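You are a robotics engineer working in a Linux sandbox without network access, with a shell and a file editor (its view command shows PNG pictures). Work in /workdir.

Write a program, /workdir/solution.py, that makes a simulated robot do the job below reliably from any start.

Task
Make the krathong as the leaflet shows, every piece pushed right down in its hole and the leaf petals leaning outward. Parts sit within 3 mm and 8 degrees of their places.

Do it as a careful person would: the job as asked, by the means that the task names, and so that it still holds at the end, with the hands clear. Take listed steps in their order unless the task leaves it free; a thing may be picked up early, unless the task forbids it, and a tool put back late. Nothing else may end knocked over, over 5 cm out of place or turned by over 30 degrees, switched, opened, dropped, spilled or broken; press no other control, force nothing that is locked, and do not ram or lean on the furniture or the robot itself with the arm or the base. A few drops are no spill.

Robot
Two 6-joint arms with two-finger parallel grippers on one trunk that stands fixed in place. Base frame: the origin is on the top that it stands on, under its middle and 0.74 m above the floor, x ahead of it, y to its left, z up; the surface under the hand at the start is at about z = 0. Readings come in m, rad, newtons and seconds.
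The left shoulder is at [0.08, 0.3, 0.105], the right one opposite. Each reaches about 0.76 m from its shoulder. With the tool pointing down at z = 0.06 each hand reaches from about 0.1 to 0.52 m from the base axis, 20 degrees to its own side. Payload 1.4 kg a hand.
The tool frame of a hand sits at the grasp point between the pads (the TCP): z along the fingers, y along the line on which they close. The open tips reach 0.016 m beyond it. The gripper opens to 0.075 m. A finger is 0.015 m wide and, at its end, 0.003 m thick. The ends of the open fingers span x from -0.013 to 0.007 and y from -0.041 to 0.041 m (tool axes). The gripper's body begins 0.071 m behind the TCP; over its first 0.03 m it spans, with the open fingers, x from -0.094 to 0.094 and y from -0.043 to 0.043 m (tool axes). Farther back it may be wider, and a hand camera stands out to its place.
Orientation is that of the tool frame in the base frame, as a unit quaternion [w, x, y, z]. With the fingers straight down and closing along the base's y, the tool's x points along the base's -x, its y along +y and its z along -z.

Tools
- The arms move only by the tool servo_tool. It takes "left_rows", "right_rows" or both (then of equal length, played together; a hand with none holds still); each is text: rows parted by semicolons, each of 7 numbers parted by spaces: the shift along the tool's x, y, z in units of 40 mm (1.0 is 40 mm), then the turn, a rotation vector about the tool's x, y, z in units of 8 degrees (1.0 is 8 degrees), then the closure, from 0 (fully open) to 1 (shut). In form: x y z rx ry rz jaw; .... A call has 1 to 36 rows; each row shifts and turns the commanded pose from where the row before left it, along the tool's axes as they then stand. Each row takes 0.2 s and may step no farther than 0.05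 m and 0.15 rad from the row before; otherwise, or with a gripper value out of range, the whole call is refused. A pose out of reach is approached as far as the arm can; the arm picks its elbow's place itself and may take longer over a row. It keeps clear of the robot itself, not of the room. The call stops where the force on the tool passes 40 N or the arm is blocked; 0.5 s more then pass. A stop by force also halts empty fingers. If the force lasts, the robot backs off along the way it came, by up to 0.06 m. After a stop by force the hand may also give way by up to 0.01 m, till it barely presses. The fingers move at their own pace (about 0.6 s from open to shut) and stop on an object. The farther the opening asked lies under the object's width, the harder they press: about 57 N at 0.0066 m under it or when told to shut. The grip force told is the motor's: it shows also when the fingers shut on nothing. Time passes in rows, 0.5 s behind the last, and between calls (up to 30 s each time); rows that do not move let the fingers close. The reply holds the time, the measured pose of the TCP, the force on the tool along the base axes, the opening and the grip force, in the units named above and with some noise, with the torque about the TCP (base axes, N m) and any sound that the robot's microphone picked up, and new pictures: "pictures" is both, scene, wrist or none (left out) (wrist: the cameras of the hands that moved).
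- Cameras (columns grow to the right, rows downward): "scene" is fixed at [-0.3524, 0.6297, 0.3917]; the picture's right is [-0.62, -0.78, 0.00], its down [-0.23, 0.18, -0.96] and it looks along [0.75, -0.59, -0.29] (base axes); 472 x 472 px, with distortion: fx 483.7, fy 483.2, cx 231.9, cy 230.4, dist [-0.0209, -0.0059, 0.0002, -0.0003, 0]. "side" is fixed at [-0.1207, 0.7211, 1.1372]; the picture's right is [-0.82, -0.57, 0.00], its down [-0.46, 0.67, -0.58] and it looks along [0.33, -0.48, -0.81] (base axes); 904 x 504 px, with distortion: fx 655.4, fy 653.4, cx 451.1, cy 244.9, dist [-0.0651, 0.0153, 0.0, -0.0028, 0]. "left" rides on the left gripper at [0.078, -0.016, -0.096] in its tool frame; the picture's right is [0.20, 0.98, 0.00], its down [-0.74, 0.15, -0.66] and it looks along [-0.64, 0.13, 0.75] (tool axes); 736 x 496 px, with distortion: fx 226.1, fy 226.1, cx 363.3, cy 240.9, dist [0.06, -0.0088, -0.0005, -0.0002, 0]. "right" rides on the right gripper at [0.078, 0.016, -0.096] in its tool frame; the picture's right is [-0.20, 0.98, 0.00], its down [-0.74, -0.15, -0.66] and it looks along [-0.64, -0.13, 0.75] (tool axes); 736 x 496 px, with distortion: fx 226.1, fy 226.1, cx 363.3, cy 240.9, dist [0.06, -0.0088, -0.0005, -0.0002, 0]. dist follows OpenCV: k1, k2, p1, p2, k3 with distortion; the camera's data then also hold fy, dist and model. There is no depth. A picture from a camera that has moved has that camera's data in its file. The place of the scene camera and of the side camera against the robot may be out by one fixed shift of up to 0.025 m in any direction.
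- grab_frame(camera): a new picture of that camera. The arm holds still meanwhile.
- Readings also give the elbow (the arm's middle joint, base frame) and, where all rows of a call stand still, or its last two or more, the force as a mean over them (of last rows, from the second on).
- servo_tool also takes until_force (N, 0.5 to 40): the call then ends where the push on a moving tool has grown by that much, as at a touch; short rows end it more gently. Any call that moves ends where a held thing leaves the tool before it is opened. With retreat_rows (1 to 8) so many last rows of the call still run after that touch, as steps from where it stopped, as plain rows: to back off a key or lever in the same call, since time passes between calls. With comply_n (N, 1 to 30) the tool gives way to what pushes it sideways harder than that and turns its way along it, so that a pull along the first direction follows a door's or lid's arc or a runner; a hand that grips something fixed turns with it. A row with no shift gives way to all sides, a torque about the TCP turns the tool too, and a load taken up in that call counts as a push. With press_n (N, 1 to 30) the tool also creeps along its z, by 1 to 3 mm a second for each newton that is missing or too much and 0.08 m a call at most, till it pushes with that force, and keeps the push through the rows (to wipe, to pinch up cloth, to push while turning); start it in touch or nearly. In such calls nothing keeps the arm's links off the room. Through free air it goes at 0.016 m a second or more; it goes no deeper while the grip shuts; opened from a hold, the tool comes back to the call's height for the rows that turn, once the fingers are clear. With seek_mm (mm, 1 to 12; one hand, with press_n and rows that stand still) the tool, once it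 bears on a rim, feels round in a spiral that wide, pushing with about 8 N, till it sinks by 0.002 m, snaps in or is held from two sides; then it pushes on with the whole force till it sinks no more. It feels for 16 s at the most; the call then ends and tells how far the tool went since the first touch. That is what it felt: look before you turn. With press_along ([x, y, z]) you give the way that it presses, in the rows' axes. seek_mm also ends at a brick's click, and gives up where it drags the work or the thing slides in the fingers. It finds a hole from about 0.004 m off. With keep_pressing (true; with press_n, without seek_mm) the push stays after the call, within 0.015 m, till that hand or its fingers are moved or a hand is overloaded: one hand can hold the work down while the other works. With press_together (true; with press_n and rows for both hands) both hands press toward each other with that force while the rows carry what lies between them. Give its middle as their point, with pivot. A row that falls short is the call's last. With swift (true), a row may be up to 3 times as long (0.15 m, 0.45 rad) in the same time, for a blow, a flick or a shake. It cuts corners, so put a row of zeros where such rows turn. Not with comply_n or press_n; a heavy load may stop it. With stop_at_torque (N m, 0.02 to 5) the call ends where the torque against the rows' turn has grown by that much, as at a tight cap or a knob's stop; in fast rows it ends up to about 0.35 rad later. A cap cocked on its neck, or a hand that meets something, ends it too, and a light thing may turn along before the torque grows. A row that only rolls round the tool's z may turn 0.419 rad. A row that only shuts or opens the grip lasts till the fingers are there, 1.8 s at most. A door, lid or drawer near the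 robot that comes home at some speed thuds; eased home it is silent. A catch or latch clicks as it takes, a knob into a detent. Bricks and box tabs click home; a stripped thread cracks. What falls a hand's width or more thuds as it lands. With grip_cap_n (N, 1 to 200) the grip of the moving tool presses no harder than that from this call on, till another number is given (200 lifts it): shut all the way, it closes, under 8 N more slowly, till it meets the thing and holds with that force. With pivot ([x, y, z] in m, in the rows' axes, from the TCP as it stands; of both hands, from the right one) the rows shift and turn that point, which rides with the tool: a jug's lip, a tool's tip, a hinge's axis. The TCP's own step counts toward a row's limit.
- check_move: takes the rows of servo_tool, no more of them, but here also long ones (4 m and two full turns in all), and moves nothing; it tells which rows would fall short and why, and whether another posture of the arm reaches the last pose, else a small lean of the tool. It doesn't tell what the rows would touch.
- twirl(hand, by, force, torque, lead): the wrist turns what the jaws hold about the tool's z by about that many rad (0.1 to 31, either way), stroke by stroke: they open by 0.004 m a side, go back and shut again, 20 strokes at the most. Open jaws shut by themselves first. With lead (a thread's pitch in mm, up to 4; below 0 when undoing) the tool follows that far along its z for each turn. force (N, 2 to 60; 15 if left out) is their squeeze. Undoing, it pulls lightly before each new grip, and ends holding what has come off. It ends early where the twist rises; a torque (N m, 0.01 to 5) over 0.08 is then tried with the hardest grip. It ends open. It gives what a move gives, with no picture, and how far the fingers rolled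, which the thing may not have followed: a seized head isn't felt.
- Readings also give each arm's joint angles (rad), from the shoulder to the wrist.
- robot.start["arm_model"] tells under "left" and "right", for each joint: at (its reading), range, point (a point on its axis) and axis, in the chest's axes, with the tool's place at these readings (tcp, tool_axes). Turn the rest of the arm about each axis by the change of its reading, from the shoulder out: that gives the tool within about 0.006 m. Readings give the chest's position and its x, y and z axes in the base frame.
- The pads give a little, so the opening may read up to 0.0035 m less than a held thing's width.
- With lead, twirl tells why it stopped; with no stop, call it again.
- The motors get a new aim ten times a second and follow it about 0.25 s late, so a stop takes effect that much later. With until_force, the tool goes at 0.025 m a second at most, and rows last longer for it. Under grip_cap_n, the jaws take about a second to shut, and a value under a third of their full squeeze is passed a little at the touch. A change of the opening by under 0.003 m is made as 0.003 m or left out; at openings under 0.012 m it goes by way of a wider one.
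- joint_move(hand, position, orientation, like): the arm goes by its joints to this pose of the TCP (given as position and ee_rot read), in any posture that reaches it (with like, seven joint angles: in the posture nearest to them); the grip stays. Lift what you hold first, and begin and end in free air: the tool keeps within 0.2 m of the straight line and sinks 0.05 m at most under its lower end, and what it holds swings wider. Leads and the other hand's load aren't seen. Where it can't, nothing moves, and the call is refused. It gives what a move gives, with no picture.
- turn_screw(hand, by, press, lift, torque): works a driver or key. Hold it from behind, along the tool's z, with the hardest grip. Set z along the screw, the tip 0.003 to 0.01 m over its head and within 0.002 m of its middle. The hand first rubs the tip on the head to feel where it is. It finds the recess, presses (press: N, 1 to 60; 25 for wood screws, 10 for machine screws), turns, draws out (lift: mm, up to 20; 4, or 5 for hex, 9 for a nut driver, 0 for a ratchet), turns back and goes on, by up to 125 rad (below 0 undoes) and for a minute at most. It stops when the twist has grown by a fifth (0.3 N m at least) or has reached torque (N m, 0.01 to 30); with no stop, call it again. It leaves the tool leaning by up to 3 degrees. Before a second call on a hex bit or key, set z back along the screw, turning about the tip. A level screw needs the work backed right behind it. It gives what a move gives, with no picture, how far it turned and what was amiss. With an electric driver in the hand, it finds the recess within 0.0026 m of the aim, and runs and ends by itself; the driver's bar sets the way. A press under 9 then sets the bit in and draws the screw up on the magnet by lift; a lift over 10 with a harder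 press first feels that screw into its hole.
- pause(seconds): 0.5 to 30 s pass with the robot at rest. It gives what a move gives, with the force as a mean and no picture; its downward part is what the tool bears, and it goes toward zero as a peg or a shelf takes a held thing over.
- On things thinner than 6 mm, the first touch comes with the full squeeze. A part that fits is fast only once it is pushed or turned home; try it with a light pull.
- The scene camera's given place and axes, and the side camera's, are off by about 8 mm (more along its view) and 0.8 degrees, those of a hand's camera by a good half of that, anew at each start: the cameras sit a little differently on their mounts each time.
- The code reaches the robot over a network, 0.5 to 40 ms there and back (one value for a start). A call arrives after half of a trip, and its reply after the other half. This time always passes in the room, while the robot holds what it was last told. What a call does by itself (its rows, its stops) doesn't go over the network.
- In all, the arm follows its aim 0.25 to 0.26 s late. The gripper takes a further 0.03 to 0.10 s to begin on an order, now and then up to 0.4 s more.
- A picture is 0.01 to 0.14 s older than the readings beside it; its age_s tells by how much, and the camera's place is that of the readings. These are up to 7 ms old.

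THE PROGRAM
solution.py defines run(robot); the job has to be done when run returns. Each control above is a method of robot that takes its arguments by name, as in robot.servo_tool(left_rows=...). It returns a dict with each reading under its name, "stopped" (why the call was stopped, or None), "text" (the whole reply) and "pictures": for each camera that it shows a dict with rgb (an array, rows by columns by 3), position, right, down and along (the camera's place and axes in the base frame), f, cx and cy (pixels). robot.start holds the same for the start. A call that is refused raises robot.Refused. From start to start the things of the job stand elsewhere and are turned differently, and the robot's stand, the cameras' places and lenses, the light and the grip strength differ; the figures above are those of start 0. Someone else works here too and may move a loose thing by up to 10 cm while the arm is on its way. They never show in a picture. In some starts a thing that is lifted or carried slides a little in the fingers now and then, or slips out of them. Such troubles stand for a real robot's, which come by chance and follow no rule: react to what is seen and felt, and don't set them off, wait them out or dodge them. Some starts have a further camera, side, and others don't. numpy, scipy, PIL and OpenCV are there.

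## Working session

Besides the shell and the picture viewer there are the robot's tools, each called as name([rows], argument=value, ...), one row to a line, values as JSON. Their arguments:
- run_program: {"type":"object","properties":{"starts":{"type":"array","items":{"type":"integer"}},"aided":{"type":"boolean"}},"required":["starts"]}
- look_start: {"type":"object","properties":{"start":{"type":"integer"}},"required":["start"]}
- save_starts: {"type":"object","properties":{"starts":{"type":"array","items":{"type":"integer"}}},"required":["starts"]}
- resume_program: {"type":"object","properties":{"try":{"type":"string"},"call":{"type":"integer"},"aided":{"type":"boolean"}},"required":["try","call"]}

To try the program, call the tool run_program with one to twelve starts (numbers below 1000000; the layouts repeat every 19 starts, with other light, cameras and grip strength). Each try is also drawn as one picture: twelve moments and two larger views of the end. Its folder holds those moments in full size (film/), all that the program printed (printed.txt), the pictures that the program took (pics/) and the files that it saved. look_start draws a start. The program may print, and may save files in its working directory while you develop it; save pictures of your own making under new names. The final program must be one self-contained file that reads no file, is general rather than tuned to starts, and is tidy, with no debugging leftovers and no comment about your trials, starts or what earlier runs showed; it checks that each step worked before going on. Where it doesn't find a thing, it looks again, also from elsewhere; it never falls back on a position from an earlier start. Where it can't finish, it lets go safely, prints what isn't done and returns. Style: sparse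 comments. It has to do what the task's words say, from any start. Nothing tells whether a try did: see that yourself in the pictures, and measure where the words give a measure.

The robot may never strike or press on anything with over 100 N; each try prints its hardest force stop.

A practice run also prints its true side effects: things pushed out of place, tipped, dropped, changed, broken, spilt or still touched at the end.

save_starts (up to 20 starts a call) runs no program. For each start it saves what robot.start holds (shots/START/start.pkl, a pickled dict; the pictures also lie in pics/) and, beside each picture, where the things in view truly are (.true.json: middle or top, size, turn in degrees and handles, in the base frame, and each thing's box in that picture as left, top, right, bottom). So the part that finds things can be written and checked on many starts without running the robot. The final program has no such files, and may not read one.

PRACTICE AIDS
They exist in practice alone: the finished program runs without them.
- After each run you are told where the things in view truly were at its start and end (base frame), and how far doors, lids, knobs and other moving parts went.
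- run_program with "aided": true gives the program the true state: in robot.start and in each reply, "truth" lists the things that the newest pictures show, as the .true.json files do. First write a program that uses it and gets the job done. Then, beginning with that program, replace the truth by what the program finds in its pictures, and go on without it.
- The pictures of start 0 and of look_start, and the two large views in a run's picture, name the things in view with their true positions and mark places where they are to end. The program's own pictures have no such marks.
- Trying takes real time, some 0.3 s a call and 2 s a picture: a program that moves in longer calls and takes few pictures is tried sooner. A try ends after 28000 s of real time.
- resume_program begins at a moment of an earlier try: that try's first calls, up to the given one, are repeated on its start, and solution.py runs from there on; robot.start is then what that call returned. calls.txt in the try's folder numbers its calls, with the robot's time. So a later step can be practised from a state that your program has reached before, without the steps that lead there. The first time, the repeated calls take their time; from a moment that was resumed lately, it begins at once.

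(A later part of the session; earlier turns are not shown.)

```bash
cd /workdir && cat prog/d_rig.py prog/j_job.py
```

```text
# ---------------------------------------------------------------- the arms

OPEN = 75 * MM
ROOM, FAR = 10 * MM, 35 * MM
PARK, ALOFT = np.array([[0, -0.35, 1.6, 1.3, 1.57, 0], [0, -0.25, 0.9, 1.3, 1.57, 0]])
# How far the hand may go for a turn of each joint.
LEVERS = np.array([0.45, 0.45, 0.35, 0.25, 0.2, 0.12])
SHAKE = 0.012 * np.array([1, 1, -1.4, 0.8, -1, 1])
# What the readings may be out by: joint zeros, the foot's pose, the camera's pose on the hand, and sag.
ERROR_SPREAD = np.r_[DEG * np.array([1, 1, 1, 4, 4, 2]), [12 * MM] * 3, [DEG] * 3, [6 * MM] * 3, [0.5 * DEG] * 3,
                     [0.3 * DEG] * 4]


class Arm:
    def __init__(self, hand, start):
        self.hand, self.error, self.held = hand, np.zeros(len(ERROR_SPREAD)), None
        self.gains = np.ones(3, np.float32)
        # Near its present posture: how a picture has corrected the pose, and how far the aim must lead the tool.
        self.drift, self.lead = np.eye(4), np.zeros(3)
        self.read(start)
        self.aim, self.asked = self.q, OPEN
        picture = start['pictures'][hand]
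        self.lens = Lens(picture)
        self.given_mount = inv(fk(hand, self.q)) @ camera_pose(picture)

    def read(self, reply):
        angles = np.delete(reply[self.hand + '_joint angles'], 2)
        finer = ik(self.hand, pose(fk(self.hand, angles)[:3, :3], reply[self.hand + '_position']))
        self.q = finer if np.abs(finer - angles).max() < 0.01 else angles
        self.width, self.squeeze = reply[self.hand + '_grip_width'], reply[self.hand + '_gripper_force']

    def offsets(self, q, error):
        fore = q[..., 1] + q[..., 2] - np.pi / 2
        sag = np.zeros(np.shape(q))
        sag[..., 1] = error[18] * np.sin(q[..., 1]) + error[19] * np.cos(fore)
        sag[..., 2] = error[20] * np.cos(fore)
        sag[..., 3] = error[21] * np.cos(fore + q[..., 3])
        return error[:6] + sag

    def stand(self, error):
        return self.drift @ pose(p=foot(self.hand)) @ twist(error[6:12]) @ pose(p=-foot(self.hand))

    def mount(self, error=None):
        return self.given_mount @ twist((self.error if error is None else error)[12:18])

    def tool(self, q=None, error=None):
        """Where the tool truly is at these readings."""
        q, error = self.q if q is None else q, self.error if error is None else error
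        return self.stand(error) @ fk(self.hand, q + self.offsets(q, error))

    def joints(self, T):
        """The readings at which the tool truly is at these poses."""
        q = ik(self.hand, inv(self.stand(self.error)) @ T)
        return q - self.offsets(q - self.error[:6], self.error)

    def balls(self, q, width, load=None):
        """Centres and radii of balls that fill the arm: the links first, then the hand and its load."""
        stand, local = self.stand(self.error), hand_balls(self.hand, width, load)
        tool, points = chain(self.hand, q + self.offsets(q, self.error))
        up = np.cross(points[:, 4] - points[:, 3], np.cross(EZ, points[:, 0] - foot(self.hand)))
        corner = points[:, 1] + 0.035 * unit(points[:, 2] - points[:, 1] + 0.2 * (points[:, 1] - points[:, 0]))
        links = np.concatenate([LINK_BLEND @ points, np.stack([corner, points[:, 4] + 0.055 * unit(up)], 1)], 1)
        centres = np.concatenate([links, apply(tool, local[..., :3])], 1)
        return apply(stand, centres), np.r_[LINK_RADII, hand_balls(self.hand, 0, load)[:, 3]]

    def blockers(self, joints=5):
        """The arm as it hides things from a camera, up to a joint or whole."""
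        points = np.vstack([foot(self.hand), chain(self.hand, self.q + self.offsets(self.q, self.error))[1][:joints]])
        links = [Solid(np.vstack([a + 0.04 * BEVELS, b + 0.04 * BEVELS])) for a, b in zip(points, points[1:])]
        motor = Shape([Solid(lathe([(0.033, -0.08), (0.033, -0.2)], 8) - CRANK * EX),
                       Solid(box((0, -0.034, -0.122), (0.104, 0.01, -0.09)) * [1, SIDE[self.hand], 1])])
        hand = [Thing(motor, self.tool()), Thing(gripper(self.width), self.tool())]
        return [Thing(Shape(links), self.stand(self.error))] + hand * (joints == 5)


def link_balls():
    ends = np.eye(5)
    blend = [(1 - s) * ends[a] + s * ends[a + 1] for a, count in enumerate((6, 2, 5, 2)) for s in np.arange(count) / count]
    return np.array(blend + [ends[4]]), MM * np.array([60] + [48] * 5 + [55] * 2 + [45] * 5 + [52] * 3 + [55, 48])


LINK_BLEND, LINK_RADII = link_balls()
LINKS = len(LINK_RADII)


class Balls:
    """An arm as an obstacle."""

    def __init__(self, centres, radii):
        self.centres, self.radii = centres, radii
        self.points = np.vstack([centres - radii[:, None], centres + radii[:, None]])

    def distance(self, P):
        parts = np.array_split(P, len(P) // 4000 + 1)
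        return np.concatenate([(cdist(part, self.centres) - self.radii).min(1) for part in parts])


def gaps(centres, radii, things):
    """The gap between each ball and the nearest thing or the table, up to FAR."""
    flat, r = centres.reshape(-1, 3), np.broadcast_to(radii, centres.shape[:-1]).ravel()
    out = np.minimum(flat[:, 2] - r, FAR)
    low = np.flatnonzero(flat[:, 2] - r < 0.15 + FAR)
    for thing in things:
        T = thing.T
        corners = apply(T, thing.shape.points)
        a, b = corners.min(0), corners.max(0)
        near = low if b[2] < 0.15 else np.arange(len(flat))
        for k in (1, 0, 2):
            near = near[np.abs(flat[near, k] - (a[k] + b[k]) / 2) - r[near] < (b[k] - a[k]) / 2 + FAR]
        if len(near):
            out[near] = np.minimum(out[near], thing.shape.distance(apply(inv(T), flat[near])) - r[near])
    return out.reshape(centres.shape[:-1])


def rod_distance(P, a, b):
    t = (((P - a) * (b - a)).sum(-1) / ((b - a) ** 2).sum(-1)).clip(0, 1)
    return norm(P - a - t[..., None] * (b - a))


def own_gaps(hand, q, balls):
    """The gaps between a hand's balls and the zones round the robot's body, which it keeps out of by its readings."""
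    tool, points = chain(hand, q)
    P, R1 = apply(tool, balls[..., :3]), turn(EZ, -SIDE[hand] * q[:, 0])
    upper = apply(pose(R1 @ turn(EY, q[:, 1]), points[:, 0]), MM * np.array([[5, 0, 41], [-63, 0, 264]]))
    plate = np.abs(np.abs(P) - MM * np.array([61.5, 300, 0])) - MM * np.array([33.5, 102, 58])
    zones = [norm(plate.clip(0)) + plate.max(-1).clip(None, 0),
             norm(P - (foot(hand) + R1 @ (MM * np.array([16, 0, 101])))[:, None]) - 52 * MM,
             rod_distance(P, upper[:, :1], upper[:, 1:]) - 40 * MM,
             norm((P + 35 * MM * EX)[..., :2]) - 40 * MM, rod_distance(P, -0.01 * EX, 0.08 * EZ - 0.01 * EX) - 62 * MM]
    return np.min(zones, 0) - balls[..., 3] + 8 * MM * (balls[..., 3] > 20 * MM)


def shortfall(reply):
    return next((text for key, text in reply.items() if 'out of reach' in key or 'fall short' in key), None)


class Rig:
    """Moves the arms round what is known to be on the table."""

    def __init__(self, robot):
        self.robot = robot
        self.left, self.right = Arm('left', robot.start), Arm('right', robot.start)
        self.arms = (self.left, self.right)

    def other(self, arm):
        return self.right if arm is self.left else self.left

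    def obstacles(self):
        raise NotImplementedError

    def load(self, arm):
        return None

    def as_obstacle(self, arm, q=None, width=None, margin=14 * MM):
        centres, radii = arm.balls((arm.q if q is None else q)[None], arm.width if width is None else width,
                                   self.load(arm))
        return Thing(Balls(centres[0], radii + margin))

    def room(self, arm, q, width, things, load=None, each=False):
        """The least gap between the arm, in each of these postures, and the things or the robot itself."""
        centres, radii = arm.balls(q, width, load)
        out = gaps(centres[:, 2:], radii[2:], things)
        own = own_gaps(arm.hand, q, hand_balls(arm.hand, width, load))
        # With its wrist over its foot, an arm can't follow the rows.
        ahead = ((centres[:, LINKS - 3] - foot(arm.hand)) * polar(-SIDE[arm.hand] * q[:, 0])).sum(1) - 0.05
        out = np.minimum(np.minimum(out[:, LINKS - 2:], own), np.minimum(out[:, :LINKS - 2].min(1), ahead)[:, None])
        return out if each else out.min(1)

    def rows(self, arm, path, width):
        T = fk(arm.hand, np.vstack([arm.aim, path]))
        steps = untwist(inv(T[:-1]) @ T[1:]) / np.repeat([40 * MM, 8 * DEG], 3)
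        return ';'.join(' '.join('%.6f' % v for v in [*step, 1 - width / OPEN]) for step in steps)

    def take(self, reply):
        for arm in self.arms:
            arm.read(reply)
        return reply

    def aim_anew(self, arm, q):
        """Rows count from the robot's last aim; where that is in doubt, it is given outright."""
        T = fk(arm.hand, q)
        quaternion = np.roll(Rotation.from_matrix(T[:3, :3]).as_quat(), 1)
        arm.aim = q
        with contextlib.suppress(self.robot.Refused):
            self.take(self.robot.joint_move(hand=arm.hand, position=T[:3, 3].tolist(), orientation=quaternion.tolist(),
                                            like=np.insert(q, 2, 0).tolist()))

    def play(self, arm, path):
        for k in range(0, len(path), 36):
            part, lag = np.array(path[k:k + 36]), (arm.aim - arm.q).clip(-0.015, 0.015)
            rows = {arm.hand + '_rows': self.rows(arm, part, arm.asked)}
            trouble = shortfall(self.robot.check_move(**rows))
            if trouble:
                raise Setback(trouble)
            reply = self.take(self.robot.servo_tool(**rows))
            arm.aim, trouble = part[-1], reply['stopped'] or shortfall(reply)
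            if trouble:
                self.aim_anew(arm, (arm.q + lag).clip(Q_LOW, Q_HIGH))
                raise Setback(trouble)

    def grip(self, arm, width, **options):
        arm.asked = width
        self.take(self.robot.servo_tool(**{arm.hand + '_rows': self.rows(arm, [arm.aim], width)}, **options))

    def run_through(self, arm, path):
        """Follows a route through free air to its end."""
        arm.drift, arm.lead = np.eye(4), np.zeros(3)
        self.play(arm, [*path, path[-1], path[-1]])
        far, wide = gap(fk(arm.hand, arm.aim), fk(arm.hand, arm.q))
        if far > 20 * MM or wide > 0.06:
            self.aim_anew(arm, arm.aim)

    def slide(self, arm, stops, step=8 * MM, shake=0.0):
        """Goes along straight lines, bent only where a joint would pass its limit. Shaking undoes the joints' friction."""
        stops = [arm.tool(arm.aim), *shifted(np.reshape(stops, (-1, 4, 4)), arm.lead)]
        path = arm.joints(np.vstack([straight(A, B, step) for A, B in zip(stops, stops[1:])]))
        if slack(path).min() < -0.15:
            raise Setback('out of reach')
        if shake:
            path = np.vstack([path] + [path[-1]] * 8)
            k = np.arange(len(path))[::-1, None]
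            path = path + shake * SHAKE * (-1) ** k * np.minimum(k / 8, 1) * ((k <= 8) | (step < MM))
        self.play(arm, path.clip(Q_LOW, Q_HIGH))

    def settle(self, arm, T, within=0.7 * MM, point=np.zeros(3), shake=0.8):
        """Corrects the aim till the readings put this point of the tool in its place."""
        for gain in (0.7, 0.5, 0.4, 0.3):
            self.slide(arm, T, shake=shake)
            miss = apply(T, point) - apply(arm.tool(), point)
            if norm(miss * [1, 1, 0.5]) < within:
                return
            arm.lead = (arm.lead + gain * miss).clip(-8 * MM, 8 * MM)
        if norm(miss * [1, 1, 0.5]) > 6 * MM:
            raise Setback('something is in the way of the %s hand' % arm.hand)

    def raised(self, arm, q, rise):
        """A posture with the tool higher by so much, leaning outward as far as it has to."""
        T = arm.tool(q)
        axis = unit(np.cross(T[:3, 3] - foot(arm.hand), EZ))
        options = arm.joints(pose(turn(axis, DEG * np.arange(0, 60, 2)) @ T[:3, :3], T[:3, 3] + rise * EZ))
        fine = slack(options) > 0.02
        return options[np.argmax(fine)] if fine.any() else q

    def trace(self, arm, stops, things):
        """Postures at short steps through the stops, and the room at each."""
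        path = [stops[0][None]]
        for a, b in zip(stops, stops[1:]):
            n = int(np.abs(b - a) @ LEVERS / (9 * MM)) + 1
            path.append(a + (b - a) * np.arange(1, n + 1)[:, None] / n)
        path = np.vstack(path)
        return path, self.room(arm, path, max(arm.asked, arm.width), things, self.load(arm))

    def stops(self, arm, ends, things, patience):
        """Postures between which the arm keeps clear: over the top if that does, else by trees grown from both ends."""
        least = np.minimum(self.room(arm, ends, max(arm.asked, arm.width), things, self.load(arm)), ROOM) - 1.5 * MM

        def reach(*stops):
            path, room = self.trace(arm, stops, things)
            tight = room < (least + 0.05 * np.abs(path[:, None] - ends) @ LEVERS).min(1).clip(None, ROOM)
            return not tight.any(), path[max(np.argmax(np.r_[tight, True]) - 1, 0)]

        def nearest(tree, q):
            return min(tree, key=lambda branch: np.abs(branch[-1] - q) @ LEVERS)

        for attempt in range(14):
            rises = RNG.uniform(0.01, 0.07 if attempt < 7 else 0.2, 2)
            stops = [ends[0], *[self.raised(arm, q, rise) for q, rise in zip(ends, rises) if attempt], ends[1]]
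            if reach(*stops)[0]:
                return stops
        trees = [[[end]] for end in ends]
        for attempt in range(patience):
            own, far = trees[attempt % 2], trees[1 - attempt % 2]
            aim = own[RNG.integers(len(own))][-1]
            aim = self.raised(arm, aim, RNG.uniform(0, 0.1)) + RNG.normal(0, 0.3 * RNG.random() ** 2, 6) / LEVERS * 0.6
            branch = nearest(own, aim)
            tip = reach(branch[-1], aim.clip(Q_LOW + 0.03, Q_HIGH - 0.03))[1]
            if np.abs(tip - branch[-1]).max() > 0.02:
                own.append(branch + [tip])
                other = nearest(far, tip)
                if reach(tip, other[-1])[0]:
                    found = (own[-1] + other[::-1])[::-1 if attempt % 2 else 1]
                    stops, k = found[:1], 0
                    while k < len(found) - 1:
                        k = next(n for n in range(len(found) - 1, k, -1) if n == k + 1 or reach(found[k], found[n])[0])
                        stops.append(found[k])
                    return stops
        return None

    def route(self, arm, goal, things, patience=500):
        """Rows to the goal that keep clear of the things and the other arm; short ones where it is tight."""
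        ends, other = np.array([arm.aim, goal]), self.as_obstacle(self.other(arm))
        centres, radii = arm.balls(ends, max(arm.asked, arm.width), self.load(arm))
        other.shape.radii -= np.clip(ROOM - min((other.distance(each) - radii).min() for each in centres), 0, 14 * MM)
        things = things + [other]
        stops = self.stops(arm, ends, things, patience)
        if stops is None:
            return None
        path, room = self.trace(arm, stops, things)
        T = fk(arm.hand, path)
        far, wide = gap(T[:-1], T[1:])
        way = np.r_[0, np.cumsum(np.maximum(far, 0.3 * wide))]
        pace = np.minimum(1.1 * ndimage.minimum_filter1d(room, 5), 12 * MM + 0.6 * (way[-1] - way)).clip(8 * MM, 38 * MM)
        ticks = np.r_[0, np.cumsum(np.diff(way) / pace[1:])]
        at = np.linspace(0, ticks[-1], int(ticks[-1]) + 2)[1:]
        return np.stack([np.interp(at, ticks, angles) for angles in path.T], -1)

    def travel(self, arm, goal, make_way=False, patience=500):
        """Goes to a posture; the other arm makes way if it may and has to."""
        if np.isnan(goal).any():
            raise Setback('out of reach')
        other, goal, path = self.other(arm), goal.clip(Q_LOW + 0.01, Q_HIGH - 0.01), None
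        arm.drift, arm.lead = np.eye(4), np.zeros(3)
        for aside in [other.q, PARK, ALOFT][:3 if make_way else 1]:
            last = aside is ALOFT or not make_way
            if path is None and (last or self.apart(arm, goal, other, aside) > 6 * ROOM):
                if aside is not other.q:
                    with contextlib.suppress(Setback):
                        self.travel(other, aside)
                path = self.route(arm, goal, self.obstacles(), patience if last else 80)
        if path is None:
            raise Setback('no clear way for the %s arm' % arm.hand)
        self.run_through(arm, path)

    def apart(self, arm, q, other, other_q):
        (a, ra), (b, rb) = arm.balls(q[None], OPEN), other.balls(other_q[None], OPEN)
        return (cdist(a[0], b[0]) - ra[:, None] - rb).min()

    def look(self, arm, hiding=()):
        other = self.other(arm)
        for _ in range(3):
            picture = self.robot.grab_frame(camera=arm.hand)['pictures'][arm.hand]
            if gap(camera_pose(picture), fk(arm.hand, arm.q) @ arm.given_mount)[1] < 0.22 * DEG:
                break
            self.grip(arm, arm.asked)
        return View(arm, picture['rgb'], [*arm.blockers(3), *other.blockers(), *hiding])

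    def viewpoints(self, arm, targets, distance, elevation, most=250, also=()):
        """Clear postures from which the hand's camera has one of the targets in its picture."""
        count, targets = 30000, np.atleast_2d(targets)
        targets = targets[RNG.integers(len(targets), size=count)]
        pitch, yaw, roll = RNG.uniform([0.2, -1, -2], [2.1, 1, 2], (count, 3)).T
        R = (turn(EZ, heading(targets - foot(arm.hand)) + RNG.normal(0, 0.3, count)) @ turn(EY, pitch)
             @ turn(EZ, yaw) @ turn(EX, roll) @ TOOL_AT_REST @ arm.mount()[:3, :3])
        spot = np.c_[RNG.uniform([-0.9, -0.8], [0.9, 0.1], (count, 2)), np.ones(count)]
        ray = (R @ unit(spot)[..., None])[..., 0]
        k = np.abs(np.arcsin(-ray[:, 2]) / DEG - np.mean(elevation)) < np.ptp(elevation) / 2
        q = arm.joints(pose(R, targets - RNG.uniform(*distance, (count, 1)) * ray)[k] @ inv(arm.mount()))
        q = q[slack(q) > 0.04][:most]
        if not len(q):
            return q
        things = [*self.obstacles(), self.as_obstacle(self.other(arm)), *also]
        return q[self.room(arm, q, arm.asked, things, self.load(arm)) > ROOM + 2 * MM]

    def in_sight(self, arm, q, points, margin=15):
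        """Which points the camera has in its picture, past its own fingers, in each posture."""
        local = apply(inv(arm.tool(q)), points)
        mount = arm.mount()
        seen = arm.lens.covers(apply(inv(mount), local), margin)
        seen[seen] = ~gripper(arm.asked).crossed(mount[:3, 3], local[seen], 3 * MM)
        return seen



# ---------------------------------------------------------------- the job

class Job(Worker):
    """Works through the leaflet, and looks again whenever the map is in doubt."""

    def count_seated(self):
        for piece in list(self.loose):
            for k in self.free_holes(piece.kind):
                if piece.quality > SURE[piece.kind] - 0.1 and in_place(piece.kind, inv(self.hole(k)) @ piece.T):
                    self.seat(piece, k)

    def look_again(self):
        """Maps the table anew."""
        self.park()
        self.unseen = [block((0.14, -0.8, 0), (0.7, 0.7, 0.15))] * self.stale
        try:
            views = [view for arm in self.arms for view in self.sweep(arm, 7)]
            matches = self.align(views)
            if self.gone(matches, self.base):
                above = []
                for arm in self.arms:
                    above += self.survey(arm, apply(self.base.T, ring(0.1)), 2, (0.26, 0.34), above)
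                self.trace_base(above)
                views += above
            if any(self.gone(matches, rack) for rack in self.racks):
                self.racks = [locate_rack([view for view in views if view.arm is arm], arm.hand) or rack
                              for arm, rack in zip(self.arms, self.racks)]
        finally:
            self.unseen = []
        self.stale = False
        self.search(views)

    def clear_doubts(self, kind):
        for piece in [piece for piece in self.loose if not piece.sure and piece.kind == kind]:
            for radius in (0.06, 0.13):
                if self.missing(kind):
                    self.look_closer(piece.centre, radius)
        if self.missing(kind) and not any(piece.kind == kind and piece.sure for piece in self.loose):
            self.look_again()
        self.count_seated()

    def work_on(self, kind):
        """Does the next step for this kind of piece."""
        if self.stale:
            self.look_again()
        for arm in self.arms:
            if arm.held:
                return self.carry_on(arm)
        self.clear_doubts(kind)
        if not self.free_holes(kind):
            return None
        pieces, outlook = [piece for piece in self.loose if piece.kind == kind], self.outlook(kind)
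        plan = self.choose(pieces, outlook)
        if not plan or plan.risk > 4.5:
            for piece in [plan.piece] if plan else pieces:
                shove = piece.sure and self.plan_shove(piece, outlook)
                if shove and (not plan or shove.cost < 2 * plan.risk - 4):
                    return self.shove(shove)
        if not plan:
            raise Setback('no %s can be taken' % kind)
        return self.pick(plan)

    def attempted(self, step, *arguments):
        """Tells whether a step worked; if not, the hands are taken clear and its pose is shunned from then on."""
        self.attempt = None
        try:
            step(*arguments)
            return True
        except (Setback, self.robot.Refused, ValueError, IndexError) as why:
            print('Setback:', why)
        self.failed += [self.attempt] * (self.attempt is not None)
        for arm in self.arms:
            if self.room(arm, arm.q[None], arm.width, self.obstacles(), self.load(arm))[0] < 6 * MM:
                with contextlib.suppress(Setback, self.robot.Refused):
                    self.withdraw(arm, 30 * MM)
        return False

    def let_go(self):
        for arm in self.arms:
            for _ in range(3):
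                if arm.held:
                    self.attempted(self.lay_down, arm, self.outlook(arm.held.kind))

    def set_kind(self, kind):
        setbacks = 0
        for _ in range(4 * len(self.free_holes(kind)) + 14):
            if not self.free_holes(kind) or setbacks > 7:
                break
            done = len(self.seated)
            setbacks += not self.attempted(self.work_on, kind)
            setbacks *= len(self.seated) <= done
        self.let_go()

    def set_all(self):
        for _ in range(3):
            for kind in COUNTS:
                self.set_kind(kind)
            seated = set(self.seated)
            if self.stale:
                self.attempted(self.look_again)
            if self.attempted(self.inspect, sorted(seated)) and seated == set(self.seated):
                break

    def make(self):
        if any(self.attempted(self.look_around) for _ in range(3)):
            self.set_all()
        any(self.attempted(self.park) for _ in range(3))
        for kind in COUNTS:
            if self.free_holes(kind):
                print('Not done: %d of %d %s holes are not filled' % (len(self.free_holes(kind)), COUNTS[kind], kind))
        if len(self.seated) == len(HOLES):
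            print('The krathong is made.')


def run(robot):
    Job(robot).make()
```

```bash
cd /workdir && cat prog/g_scout.py prog/f_find.py
```

```text
# ---------------------------------------------------------------- the map of the table

COUNTS = Counter(kind for kind, _ in HOLES)
HOLDER_PLAY = (2 * MM, 2 * MM, 0.3 * MM), (0.05 * DEG, 0.05 * DEG, 0.5 * DEG)


def post(y):
    return block((-0.5, y, 0), (0.9, 0.95, 1))


def lattice(low, high, step):
    return np.stack(np.meshgrid(*map(np.arange, low, high, np.broadcast_to(step, 3)), indexing='ij'), -1).reshape(-1, 3)


class Scout(Rig):
    """Looks the table over, and keeps a map of what is on it."""

    def __init__(self, robot):
        super().__init__(robot)
        self.base, self.racks, self.loose, self.seated = None, [], [], {}
        self.views, self.sightings = [], []
        # Where things may be before the cameras have shown them.
        self.backdrop = [post(0.47), block((0.47, -0.8, 0), (0.9, 0.7, 0.33))]
        self.unseen = [block((0.12, -0.8, 0), (0.7, 0.7, 0.15))]

    def holders(self):
        return [self.base] * bool(self.base) + self.racks

    def things(self, but=None):
        return [thing for thing in self.holders() + list(self.seated.values()) + self.loose if thing is not but]

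    def obstacles(self, but=None):
        return STAND + self.backdrop + self.unseen + self.things(but)

    def carried(self):
        return [Thing(arm.held.shape, arm.tool() @ arm.held.node.T) for arm in self.arms if arm.held]

    def park(self):
        for arm in self.arms:
            self.travel(arm, PARK, make_way=True)

    def rise(self):
        for arm in self.arms:
            self.play(arm, arm.q - np.outer(np.linspace(0.05, 0.45, 6), np.eye(6)[1]))
        self.park()

    def recalibrate(self):
        calibrate(self.arms, self.sightings)
        for view in self.views:
            view.renew()

    def balance(self, view, T):
        """Sets the camera's gains so that the base's top has its known colour."""
        P = apply(T, np.vstack([ring(r * MM, n=30) for r in range(12, 72, 5)]))
        view.arm.gains *= np.float32(BASE_COLOUR / np.median(view.colour(view.pixel(P[view.sees(P)])), 0))

    def study_base(self, arm, count=6):
        """Looks at the base from postures as unlike as can be, and learns the arm's errors from that."""
        postures = []
        for attempt in range(count + 12):
            guess = self.base.T if self.base else pose(p=(0.3, -0.02, BASE_TOP))
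            q = self.viewpoints(arm, guess[:3, 3], (0.22, 0.32) if postures else (0.3, 0.35),
                                (45 if postures else 62, 90))
            top = apply(guess, np.vstack([ring(0.09 if postures else 0.17), ring(0.05, n=10), ring(0.015, n=10)]))
            worth = self.in_sight(arm, q, top).mean(1) ** 4 * RNG.uniform(0.8, 1, len(q))
            if postures:
                worth *= cdist(q, postures, w=[2, 2, 2, 1, 1, 0.4]).min(1)
            try:
                self.travel(arm, q[np.argmax(worth)])
            except Setback:
                continue
            view = self.look(arm)
            self.views.append(view)
            T = locate_base(view, guess, 0.15 if postures else 0.27)
            if T is None:
                continue
            base = self.base or Holder(base_shape(), HOLES, pose(turn(EZ, heading(T[:, 0])), [*T[:2, 3], BASE_TOP]))
            seen = sighting(view, base, T)
            if seen:
                if not postures:
                    self.balance(view, T)
                self.base = base
                postures.append(arm.q)
                self.sightings.append(seen)
                self.recalibrate()
            if len(postures) == count:
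                return
        if len(postures) < 3:
            raise Setback('the base was not found')

    def survey(self, arm, points, count, distance, earlier=(), hiding=()):
        """Pictures that, with the earlier ones, show the points from several sides."""
        def sharpness(rays):
            return np.minimum(distance[0] * 1.2 / norm(rays), 1) ** 1.5

        views = []
        for _ in range(count + 3):
            q = self.viewpoints(arm, points, distance, (35, 90)) if len(views) < count else []
            if not len(q):
                break
            eyes = (arm.tool(q) @ arm.mount())[:, :3, 3]
            rays = points - eyes[:, None]
            worth = self.in_sight(arm, q, points) * sharpness(rays)
            for thing in hiding:
                worth *= [~thing.crossed(eye, points) for eye in eyes]
            for view in [*earlier, *views]:
                old = points - view.eye()
                alike = np.exp(-(norm(unit(rays) - unit(old)) / 0.4) ** 2)
                worth *= 1 - view.sees(points) * sharpness(old) * (0.4 + 0.55 * alike)
            try:
                self.travel(arm, q[np.argmax(worth.sum(1))])
            except Setback:
                continue
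            views.append(self.look(arm, self.carried()))
        return views

    def field(self, step, heights=(0.02, 0.021)):
        """Points over the table where pieces may be."""
        P = lattice((0.08, -0.72, heights[0]), (0.58, 0.66, heights[1]), step)
        for thing in self.backdrop[:3] if self.racks else ():
            P = P[thing.distance(P * [1, 1, 0] + 5 * MM * EZ) > 0]
        return P[np.min([norm(P - foot(hand)) for hand in SIDE], 0) < 0.57]

    def sweep(self, arm, count, earlier=()):
        P = self.field(0.04)
        P = P[(P[:, 1] * SIDE[arm.hand] > -0.04) & (np.abs(norm(P - foot(arm.hand)) - 0.32) < 0.23)]
        views = self.survey(arm, P, count, (0.24, 0.34), earlier)
        self.travel(arm, PARK, make_way=True)
        return views

    def find_racks(self, views):
        racks = [locate_rack([view for view in views if view.arm is arm], arm.hand) for arm in self.arms]
        if None in racks:
            return False
        self.racks = racks
        edge = apply(racks[0].T, racks[0].shape.points)[:, 1].max()
        basket = block((BOARD[0] + 8 * MM, -0.25, 0), (0.45, BOARD[1], 0.15), racks[1].T)
        far = min(rack.T[0, 3] for rack in racks) + BOARD[0]
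        self.backdrop = [post(edge + 0.12), basket, locate_leaflet(views) or block((far, -0.3, 0), (0.9, 0.4, 0.33))]
        return True

    def pin(self, holders, play):
        """Sets what is known before a fit: holders are about where they were, and seated pieces in their holes."""
        for holder in holders:
            holder.node.reset(holder.T, play)
        for k, piece in self.seated.items():
            last = piece.node.T
            piece.node.reset(HOLES[k][1], (0.5 * MM, 2 * DEG))
            piece.node.T = last
        return [*holders, *(self.seated.values() if self.base in holders else ())]

    def align(self, views, reaches=(5, 3, 2, 1.5)):
        """Fits the pictures' poses and the holders' to each other."""
        return fit(views, self.pin(self.holders(), HOLDER_PLAY), self.things(), reaches)

    def gone(self, matches, holder):
        """Whether the pictures show that the base or a rack is not where the map has it."""
        parts = [agreement(matches, holder, ['dark', 'light'])]
        parts += [agreement(matches, piece, ['green', 'yellow']) for piece in self.seated.values() if holder is self.base]
        shares, counts = np.transpose(parts)
        return counts.sum() > 40 and shares @ counts < (0.2 + 0.1 * (np.arange(len(counts)) > 0)) @ counts

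    def trace_base(self, views):
        """Finds the base anew, by its free holes and the tints of the pieces in it."""
        step, centre, yaw = 2 * MM, self.base.T[:3, 3], heading(self.base.T[:, 0])
        grid = level_grid(centre, 0.22, step)
        spots = np.vstack([dark_spots(view, centre, 0.22)[:, :3] for view in views] + [-EZ])
        free = np.exp(-(cKDTree(spots).query(grid)[0] / (4 * MM)) ** 2)
        tints = votes(views, grid.reshape(-1, 3) + 14 * MM * EZ, list(MAIN_TINT.values())).T.reshape((-1,) + free.shape)
        filled = dict(zip(MAIN_TINT, ndimage.gaussian_filter(tints, (0, 3, 3))))
        best = -np.inf, None
        for bend in DEG * np.arange(-180, 180, 2):
            R = turn(EZ, yaw + bend)
            score = sum(np.roll(filled[kind] if k in self.seated else free, -np.int32(np.rint(R @ T[:3, 3] / step))[:2], (0, 1))
                        for k, (kind, T) in enumerate(HOLES)) - 0.15 * abs(bend)
            if score.max() > best[0]:
                best = score.max(), pose(R, grid.reshape(-1, 3)[score.argmax()] * [1, 1, 0] + BASE_TOP * EZ)
        self.base.node.reset(best[1])

    def missing(self, kind):
        known = list(self.seated.values()) + [arm.held for arm in self.arms if arm.held] + self.loose
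        return COUNTS[kind] - sum(piece.kind == kind and piece.sure for piece in known)

    def update(self, views, P):
        """Fits the map's pieces among the points to the pictures, and looks there for those that are missing."""
        tree = cKDTree(P)
        for piece in sorted(self.loose, key=lambda piece: -piece.quality):
            showing = best_views(views, piece.centre, 9, self.holders())
            if len(showing) > 1 and tree.query(piece.centre)[0] < 0.015:
                self.loose.remove(piece)
                piece = fitted(showing, piece.kind, piece.T, self.things(), piece.upright)
                self.loose += [piece] * piece.sure
        for kind in COUNTS:
            if self.missing(kind):
                self.loose += find_pieces(views, kind, self.missing(kind), P, self.things())
                doubtful = sorted((piece for piece in self.loose if piece.kind == kind and not piece.sure),
                                  key=lambda piece: -piece.quality)
                self.loose = [piece for piece in self.loose if piece not in doubtful[self.missing(kind):]]

    def look_closer(self, spot, radius=0.06, count=4):
        """Takes new pictures of a place from near by, and maps it anew."""
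        points = spot + ring(0.5 * radius, 0.01, 6)
        views = []
        for arm in sorted(self.arms, key=lambda arm: norm(foot(arm.hand) - spot)):
            if len(views) < 3:
                views += self.survey(arm, points, count, (0.1 + radius, 0.18 + radius), views, self.holders())
        if len(views) > 1:
            self.align(views)
            P = self.field((4 * MM, 4 * MM, 6 * MM), (4 * MM, 0.08))
            self.update(views, P[norm((P - spot)[:, :2]) < radius])

    def search(self, views):
        self.align(views, (8, 4, 2, 1.5))
        self.update(views, self.field((5 * MM, 5 * MM, 6 * MM), (4 * MM, 0.07)))
        self.unseen = []
        for piece in list(self.loose):
            if piece in self.loose and not piece.sure:
                self.look_closer(piece.centre)

    def look_around(self):
        self.rise()
        for arm in self.arms:
            self.study_base(arm)
            self.views += self.sweep(arm, 5)
        for _ in range(3):
            found = self.find_racks(self.views)
            for arm in self.arms:
                self.views += self.sweep(arm, 4, self.views)
            if found:
                break
        else:
            raise Setback('the racks were not found')
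        for _ in range(2):
            seen = (sighting(view, holder, holder.T) for view in self.views for holder in self.holders())
            self.sightings = [each for each in seen if each]
            self.recalibrate()
        self.find_racks(self.views)
        self.search(self.views)


# ---------------------------------------------------------------- finding the pieces

MAIN_TINT = {'petal': 'green', 'marigold': 'orange', 'amaranth': 'purple', 'candle': 'yellow', 'incense': 'red'}
FLOWERS, STICKS = ('marigold', 'amaranth'), ('candle', 'incense')
SURE = {'petal': 0.62, 'marigold': 0.55, 'amaranth': 0.55, 'candle': 0.55, 'incense': 0.42}


class Piece(Thing):
    def __init__(self, kind, T, spread=(6 * MM, 12 * DEG)):
        super().__init__(piece_shape(kind), T, spread)
        self.kind, self.quality, self.upright = kind, 1.0, False

    @property
    def centre(self):
        return apply(self.T, self.shape.hull.centre)

    @property
    def sure(self):
        return bool(self.quality > SURE[self.kind])

    def overlaps(self, other):
        inner = apply(self.T, probes(self.kind)[0])
        return isinstance(other, Piece) and (norm(self.centre - other.centre) < 9 * MM
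                                             or (other.distance(inner) < 0).mean() > 0.4)


def votes(views, P, tints, partly=0.0):
    """The share of the pictures in which each point shows each tint; another piece's tint counts partly."""
    table = np.array([[1.0 if name == tint else partly * (name in MAIN_TINT.values()) for tint in tints] for name in TINTS])
    total, count = np.zeros((len(P), len(tints))), np.full((len(P), 1), 0.4)
    for view in views:
        seen = view.tint_at(P)
        weight = ((seen != TINTS.index('hidden')) * np.minimum(0.3 / norm(P - view.eye()), 1) ** 3)[:, None]
        total += weight * table[seen]
        count += weight
    return total / count


def best_views(views, point, count, things=()):
    """The nearest pictures that show the point."""
    around = point + 0.015 * np.eye(4, 3)
    ranked = sorted((norm(view.eye() - point), k) for k, view in enumerate(views) if view.sees(around, things).sum() > 2)
    return [views[k] for n, (far, k) in enumerate(ranked[:count]) if n < 3 or far < 1.7 * ranked[0][0]]


@functools.lru_cache(None)
def probes(kind):
    """Points just inside a piece's parts, with their tints and weights."""
    points, tints, weights = [], [], []
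    for solid in piece_shape(kind).solids:
        if solid.colour in TINTS:
            inner = solid.points.mean(0) + (solid.points - solid.points.mean(0)) * (0.8 if solid.radius > 6 * MM else 0.3)
            if kind in STICKS:
                inner = along(solid.points[:, 2].min().clip(0) * EZ, solid.points[:, 2].max() * EZ, 2 * MM)
            chosen = [inner.mean(0)]
            for _ in range(int(solid.radius / (3 * MM))):
                chosen.append(inner[cdist(inner, chosen).min(1).argmax()])
            points += chosen
            tints += [solid.colour] * len(chosen)
            weights += [len(chosen) ** -0.6] * len(chosen)
    return np.array(points), tints, np.array(weights) / sum(weights)


def clearance(P, things):
    """How far points are from the table and the things."""
    return gaps(P, 0.0, things)


def ground_under(spot, things):
    column = spot * [1, 1, 0] + np.arange(100, -1, -1)[:, None] * 0.5 * MM * EZ
    return column[np.argmax(clearance(column, things) <= 0)]


def likely_poses(views, kind, spot, known, count=5):
    """Poses round the spot at which the piece rests on something, and its parts show their tints in the pictures."""
    points, tints, weights = probes(kind)
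    names, main = sorted(set(tints)), points[np.array(tints) == MAIN_TINT[kind]].mean(0)
    corners = piece_shape(kind).points[::1 if kind == 'petal' else 3]
    step, cells = 2.2 * MM, int((min(norm(corners - main).max(), 0.06) + 0.018) / (2.2 * MM))
    grid = spot + step * np.moveaxis(np.mgrid[-cells:cells + 1, -cells:cells + 1, -cells:cells + 1], 0, -1)
    free, field = clearance(grid, known), np.zeros(grid.shape[:3] + (len(names),), np.float32)
    field[free > -2 * MM] = votes(views, grid[free > -2 * MM], names, 0.5)
    field = ndimage.gaussian_filter(field, (0.6, 0.6, 0.6, 0))
    which = [names.index(tint) for tint in tints]

    def cell(T, P):
        return tuple(np.moveaxis(np.rint((apply(T, P) - spot) / step).astype(int).clip(-cells, cells) + cells, -1, 0))

    def merit(T):
        lowest = free[cell(T, corners)].min(-1)
        return field[(*cell(T, points), which)] @ weights - 25 * (np.abs(lowest) - 2.5 * MM).clip(0, 0.01)

    n = 24000 if kind == 'petal' else 6000
    R = (turn(EZ, RNG.uniform(-np.pi, np.pi, n)) @ turn(EX, RNG.normal(np.pi / 2, 0.6, n))
         @ turn(EZ, np.pi * RNG.integers(2, size=n) + RNG.normal(0, 0.6, n)))
    T = pose(R, RNG.normal(spot, 8 * MM, (n, 3)) - R @ main)
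    if kind == 'petal':
        bud, odds = points[tints.index('white')], field[..., names.index('white')].ravel().astype(float) ** 8 + 1e-12
        T[::2, :3, 3] = grid.reshape(-1, 3)[RNG.choice(len(odds), n // 2, p=odds / odds.sum())] - R[::2] @ bud
    T = T[norm(apply(T, main) - spot) < 0.03]
    for keep, scale in ((400, 1), (300, 0.7), (200, 0.5), (150, 0.4), (100, 0.3), (100, 0.2), (100, 0.15)):
        T = T[np.argsort(-merit(T))[:keep]]
        moves = RNG.normal(size=(len(T), 16, 6)) * np.repeat([3 * MM, 12 * DEG], 3) * scale
        moves[:, 0] = 0
        pivots = pose(p=points[RNG.integers(len(points), size=(len(T), 16))])
        T = T[:, None] @ pivots @ twist(moves) @ inv(pivots)
        T = T[np.arange(len(T)), merit(T).argmax(1)]
    chosen = []
    for each in T[np.argsort(-merit(T))]:
        if merit(each) > 0.35 and all(differ(kind, each, other) for other in chosen):
            chosen.append(each)
    return chosen[:count]


def differ(kind, A, B):
    far, wide = gap(A, B)
    return far > 8 * MM or (wide if kind == 'petal' else norm(A[:3, 2] - B[:3, 2])) > 0.45


def turned_over(T):
    """The pose of a petal that has the same outline but shows its other face."""
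    return T @ pose(turn(unit([0, 0.24, 1]), np.pi))


def quality(matches, piece):
    """How well a piece's parts and marks lie on the edges: each colour counts by the root of its length."""
    parts = np.array([agreement(matches, piece, [colour]) for colour in np.unique(piece.shape.colours)])
    return parts[:, 0] @ np.sqrt(parts[:, 1]) / (np.sqrt(parts[:, 1]).sum() + 1)


def evidence(matches, piece, doubt):
    """What speaks for a piece's pose; parts that it puts out of sight add nothing."""
    colours = np.unique(piece.shape.colours)
    parts = np.array([agreement(matches, piece, [colour]) for colour in colours])
    return (parts[:, 0] - 0.3 - doubt) @ (parts[:, 1] * np.where(np.isin(colours, BLOSSOMS), 0.3, 1))


def fitted(views, kind, T, others, upright=False):
    """A piece moved from T onto the pictures' edges. Its quality is less where it lacks its tint, floats or sinks."""
    piece = Piece(kind, T, ((4 * MM, 4 * MM, 0.5 * MM), (DEG, DEG, 4 * DEG)) if upright else (6 * MM, 12 * DEG))
    piece.quality = quality(fit(views, [piece], others, (5, 3, 2, 1.5), [view.node for view in views]), piece)
    piece.upright = upright
    if kind != 'incense':
        piece.quality -= max(0.4 - tint_share(views, piece), 0)
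    if not upright:
        resting = piece.shape.solids[-1] if kind in FLOWERS else piece.shape
        sunk, floating = (clearance(apply(piece.T, part.points), others).min() for part in (piece.shape, resting))
        piece.quality -= 0.05 + 30 * (max(-sunk - 3 * MM, 0) + max(floating - 3 * MM, 0))
    return piece


def tint_share(views, piece):
    points, tints, _ = probes(piece.kind)
    tint = MAIN_TINT[piece.kind]
    return votes(views, apply(piece.T, points[np.array(tints) == tint]), [tint]).mean()


def piece_in(views, kind, hole, known):
    """The piece that stands in a hole, if there seems to be one."""
    views = best_views(views, hole[:3, 3] + 0.025 * EZ, 9, known)
    poses = [hole, hole @ pose(turn(EZ, np.pi))][:1 + (kind == 'petal')]
    tries = [fitted(views, kind, T, known, True) for T in poses
             if len(views) > 1 and (kind == 'incense' or tint_share(views, Piece(kind, T)) > 0.4)]
    return max(tries, key=lambda piece: piece.quality, default=None)


def piece_at(views, kind, spot, known):
    """The piece that best explains what the pictures show at the spot."""
    views, tries = best_views(views, spot + 5 * MM * EZ, 9, [thing for thing in known if isinstance(thing, Holder)]), []
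    if len(views) < 2:
        return None
    if kind in FLOWERS:
        ground = ground_under(spot, [thing for thing in known if isinstance(thing, Holder)])
        for R in (np.eye(3), turn(EX, np.pi)):
            tries.append(fitted(views, kind, pose(R, ground - (piece_shape(kind).points @ R[2]).min() * EZ), known, True))
            if tries[-1].quality > SURE[kind] + 0.15:
                return tries[-1]
    for T in likely_poses(views, kind, spot, known):
        tries.append(fitted(views, kind, T, known))
        if kind == 'petal':
            tries.append(fitted(views, kind, turned_over(tries[-1].T), known))
        if max(piece.quality for piece in tries) > SURE[kind] + 0.1:
            break
    return max(tries, key=lambda piece: piece.quality, default=None)


def find_pieces(views, kind, count, P, known):
    """Up to so many pieces of a kind that lie among the points and are not known yet; the clearest are taken first."""
    found, tree = [], cKDTree(P)

    def claim():
        for view in views:
            view.claim([thing for thing in known + found if isinstance(thing, Piece)])

    def take(piece, least):
        if piece and piece.quality > least and not any(piece.overlaps(other) for other in known + found):
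            found.append(piece)
            claim()

    claim()
    for rack in known:
        for name, T in rack.holes if isinstance(rack, Holder) else ():
            if name == kind and len(found) < count and tree.query((rack.T @ T)[:3, 3])[0] < 0.01:
                take(piece_in(views, kind, rack.T @ T, known + found), SURE[kind])
    if len(found) < count:
        P = P[votes(views, P, [MAIN_TINT[kind]])[:, 0] > 0.25]
        around = cKDTree(P).query_ball_point(P, 13 * MM)
    for least in (SURE[kind], 0.3):
        untried = np.ones(len(P), bool)
        for _ in range(2 * (count - len(found)) + 2):
            if len(found) == count:
                break
            share = votes(views, P, [MAIN_TINT[kind]])[:, 0] * untried
            if not (share > 0.3).any():
                break
            spot = P[np.argmax([(share[near] ** 4).sum() for near in around] * (share > 0.3))]
            piece = piece_at(views, kind, spot, known + found)
            take(piece, least)
            untried &= norm(P - spot) > 20 * MM
    return found
```

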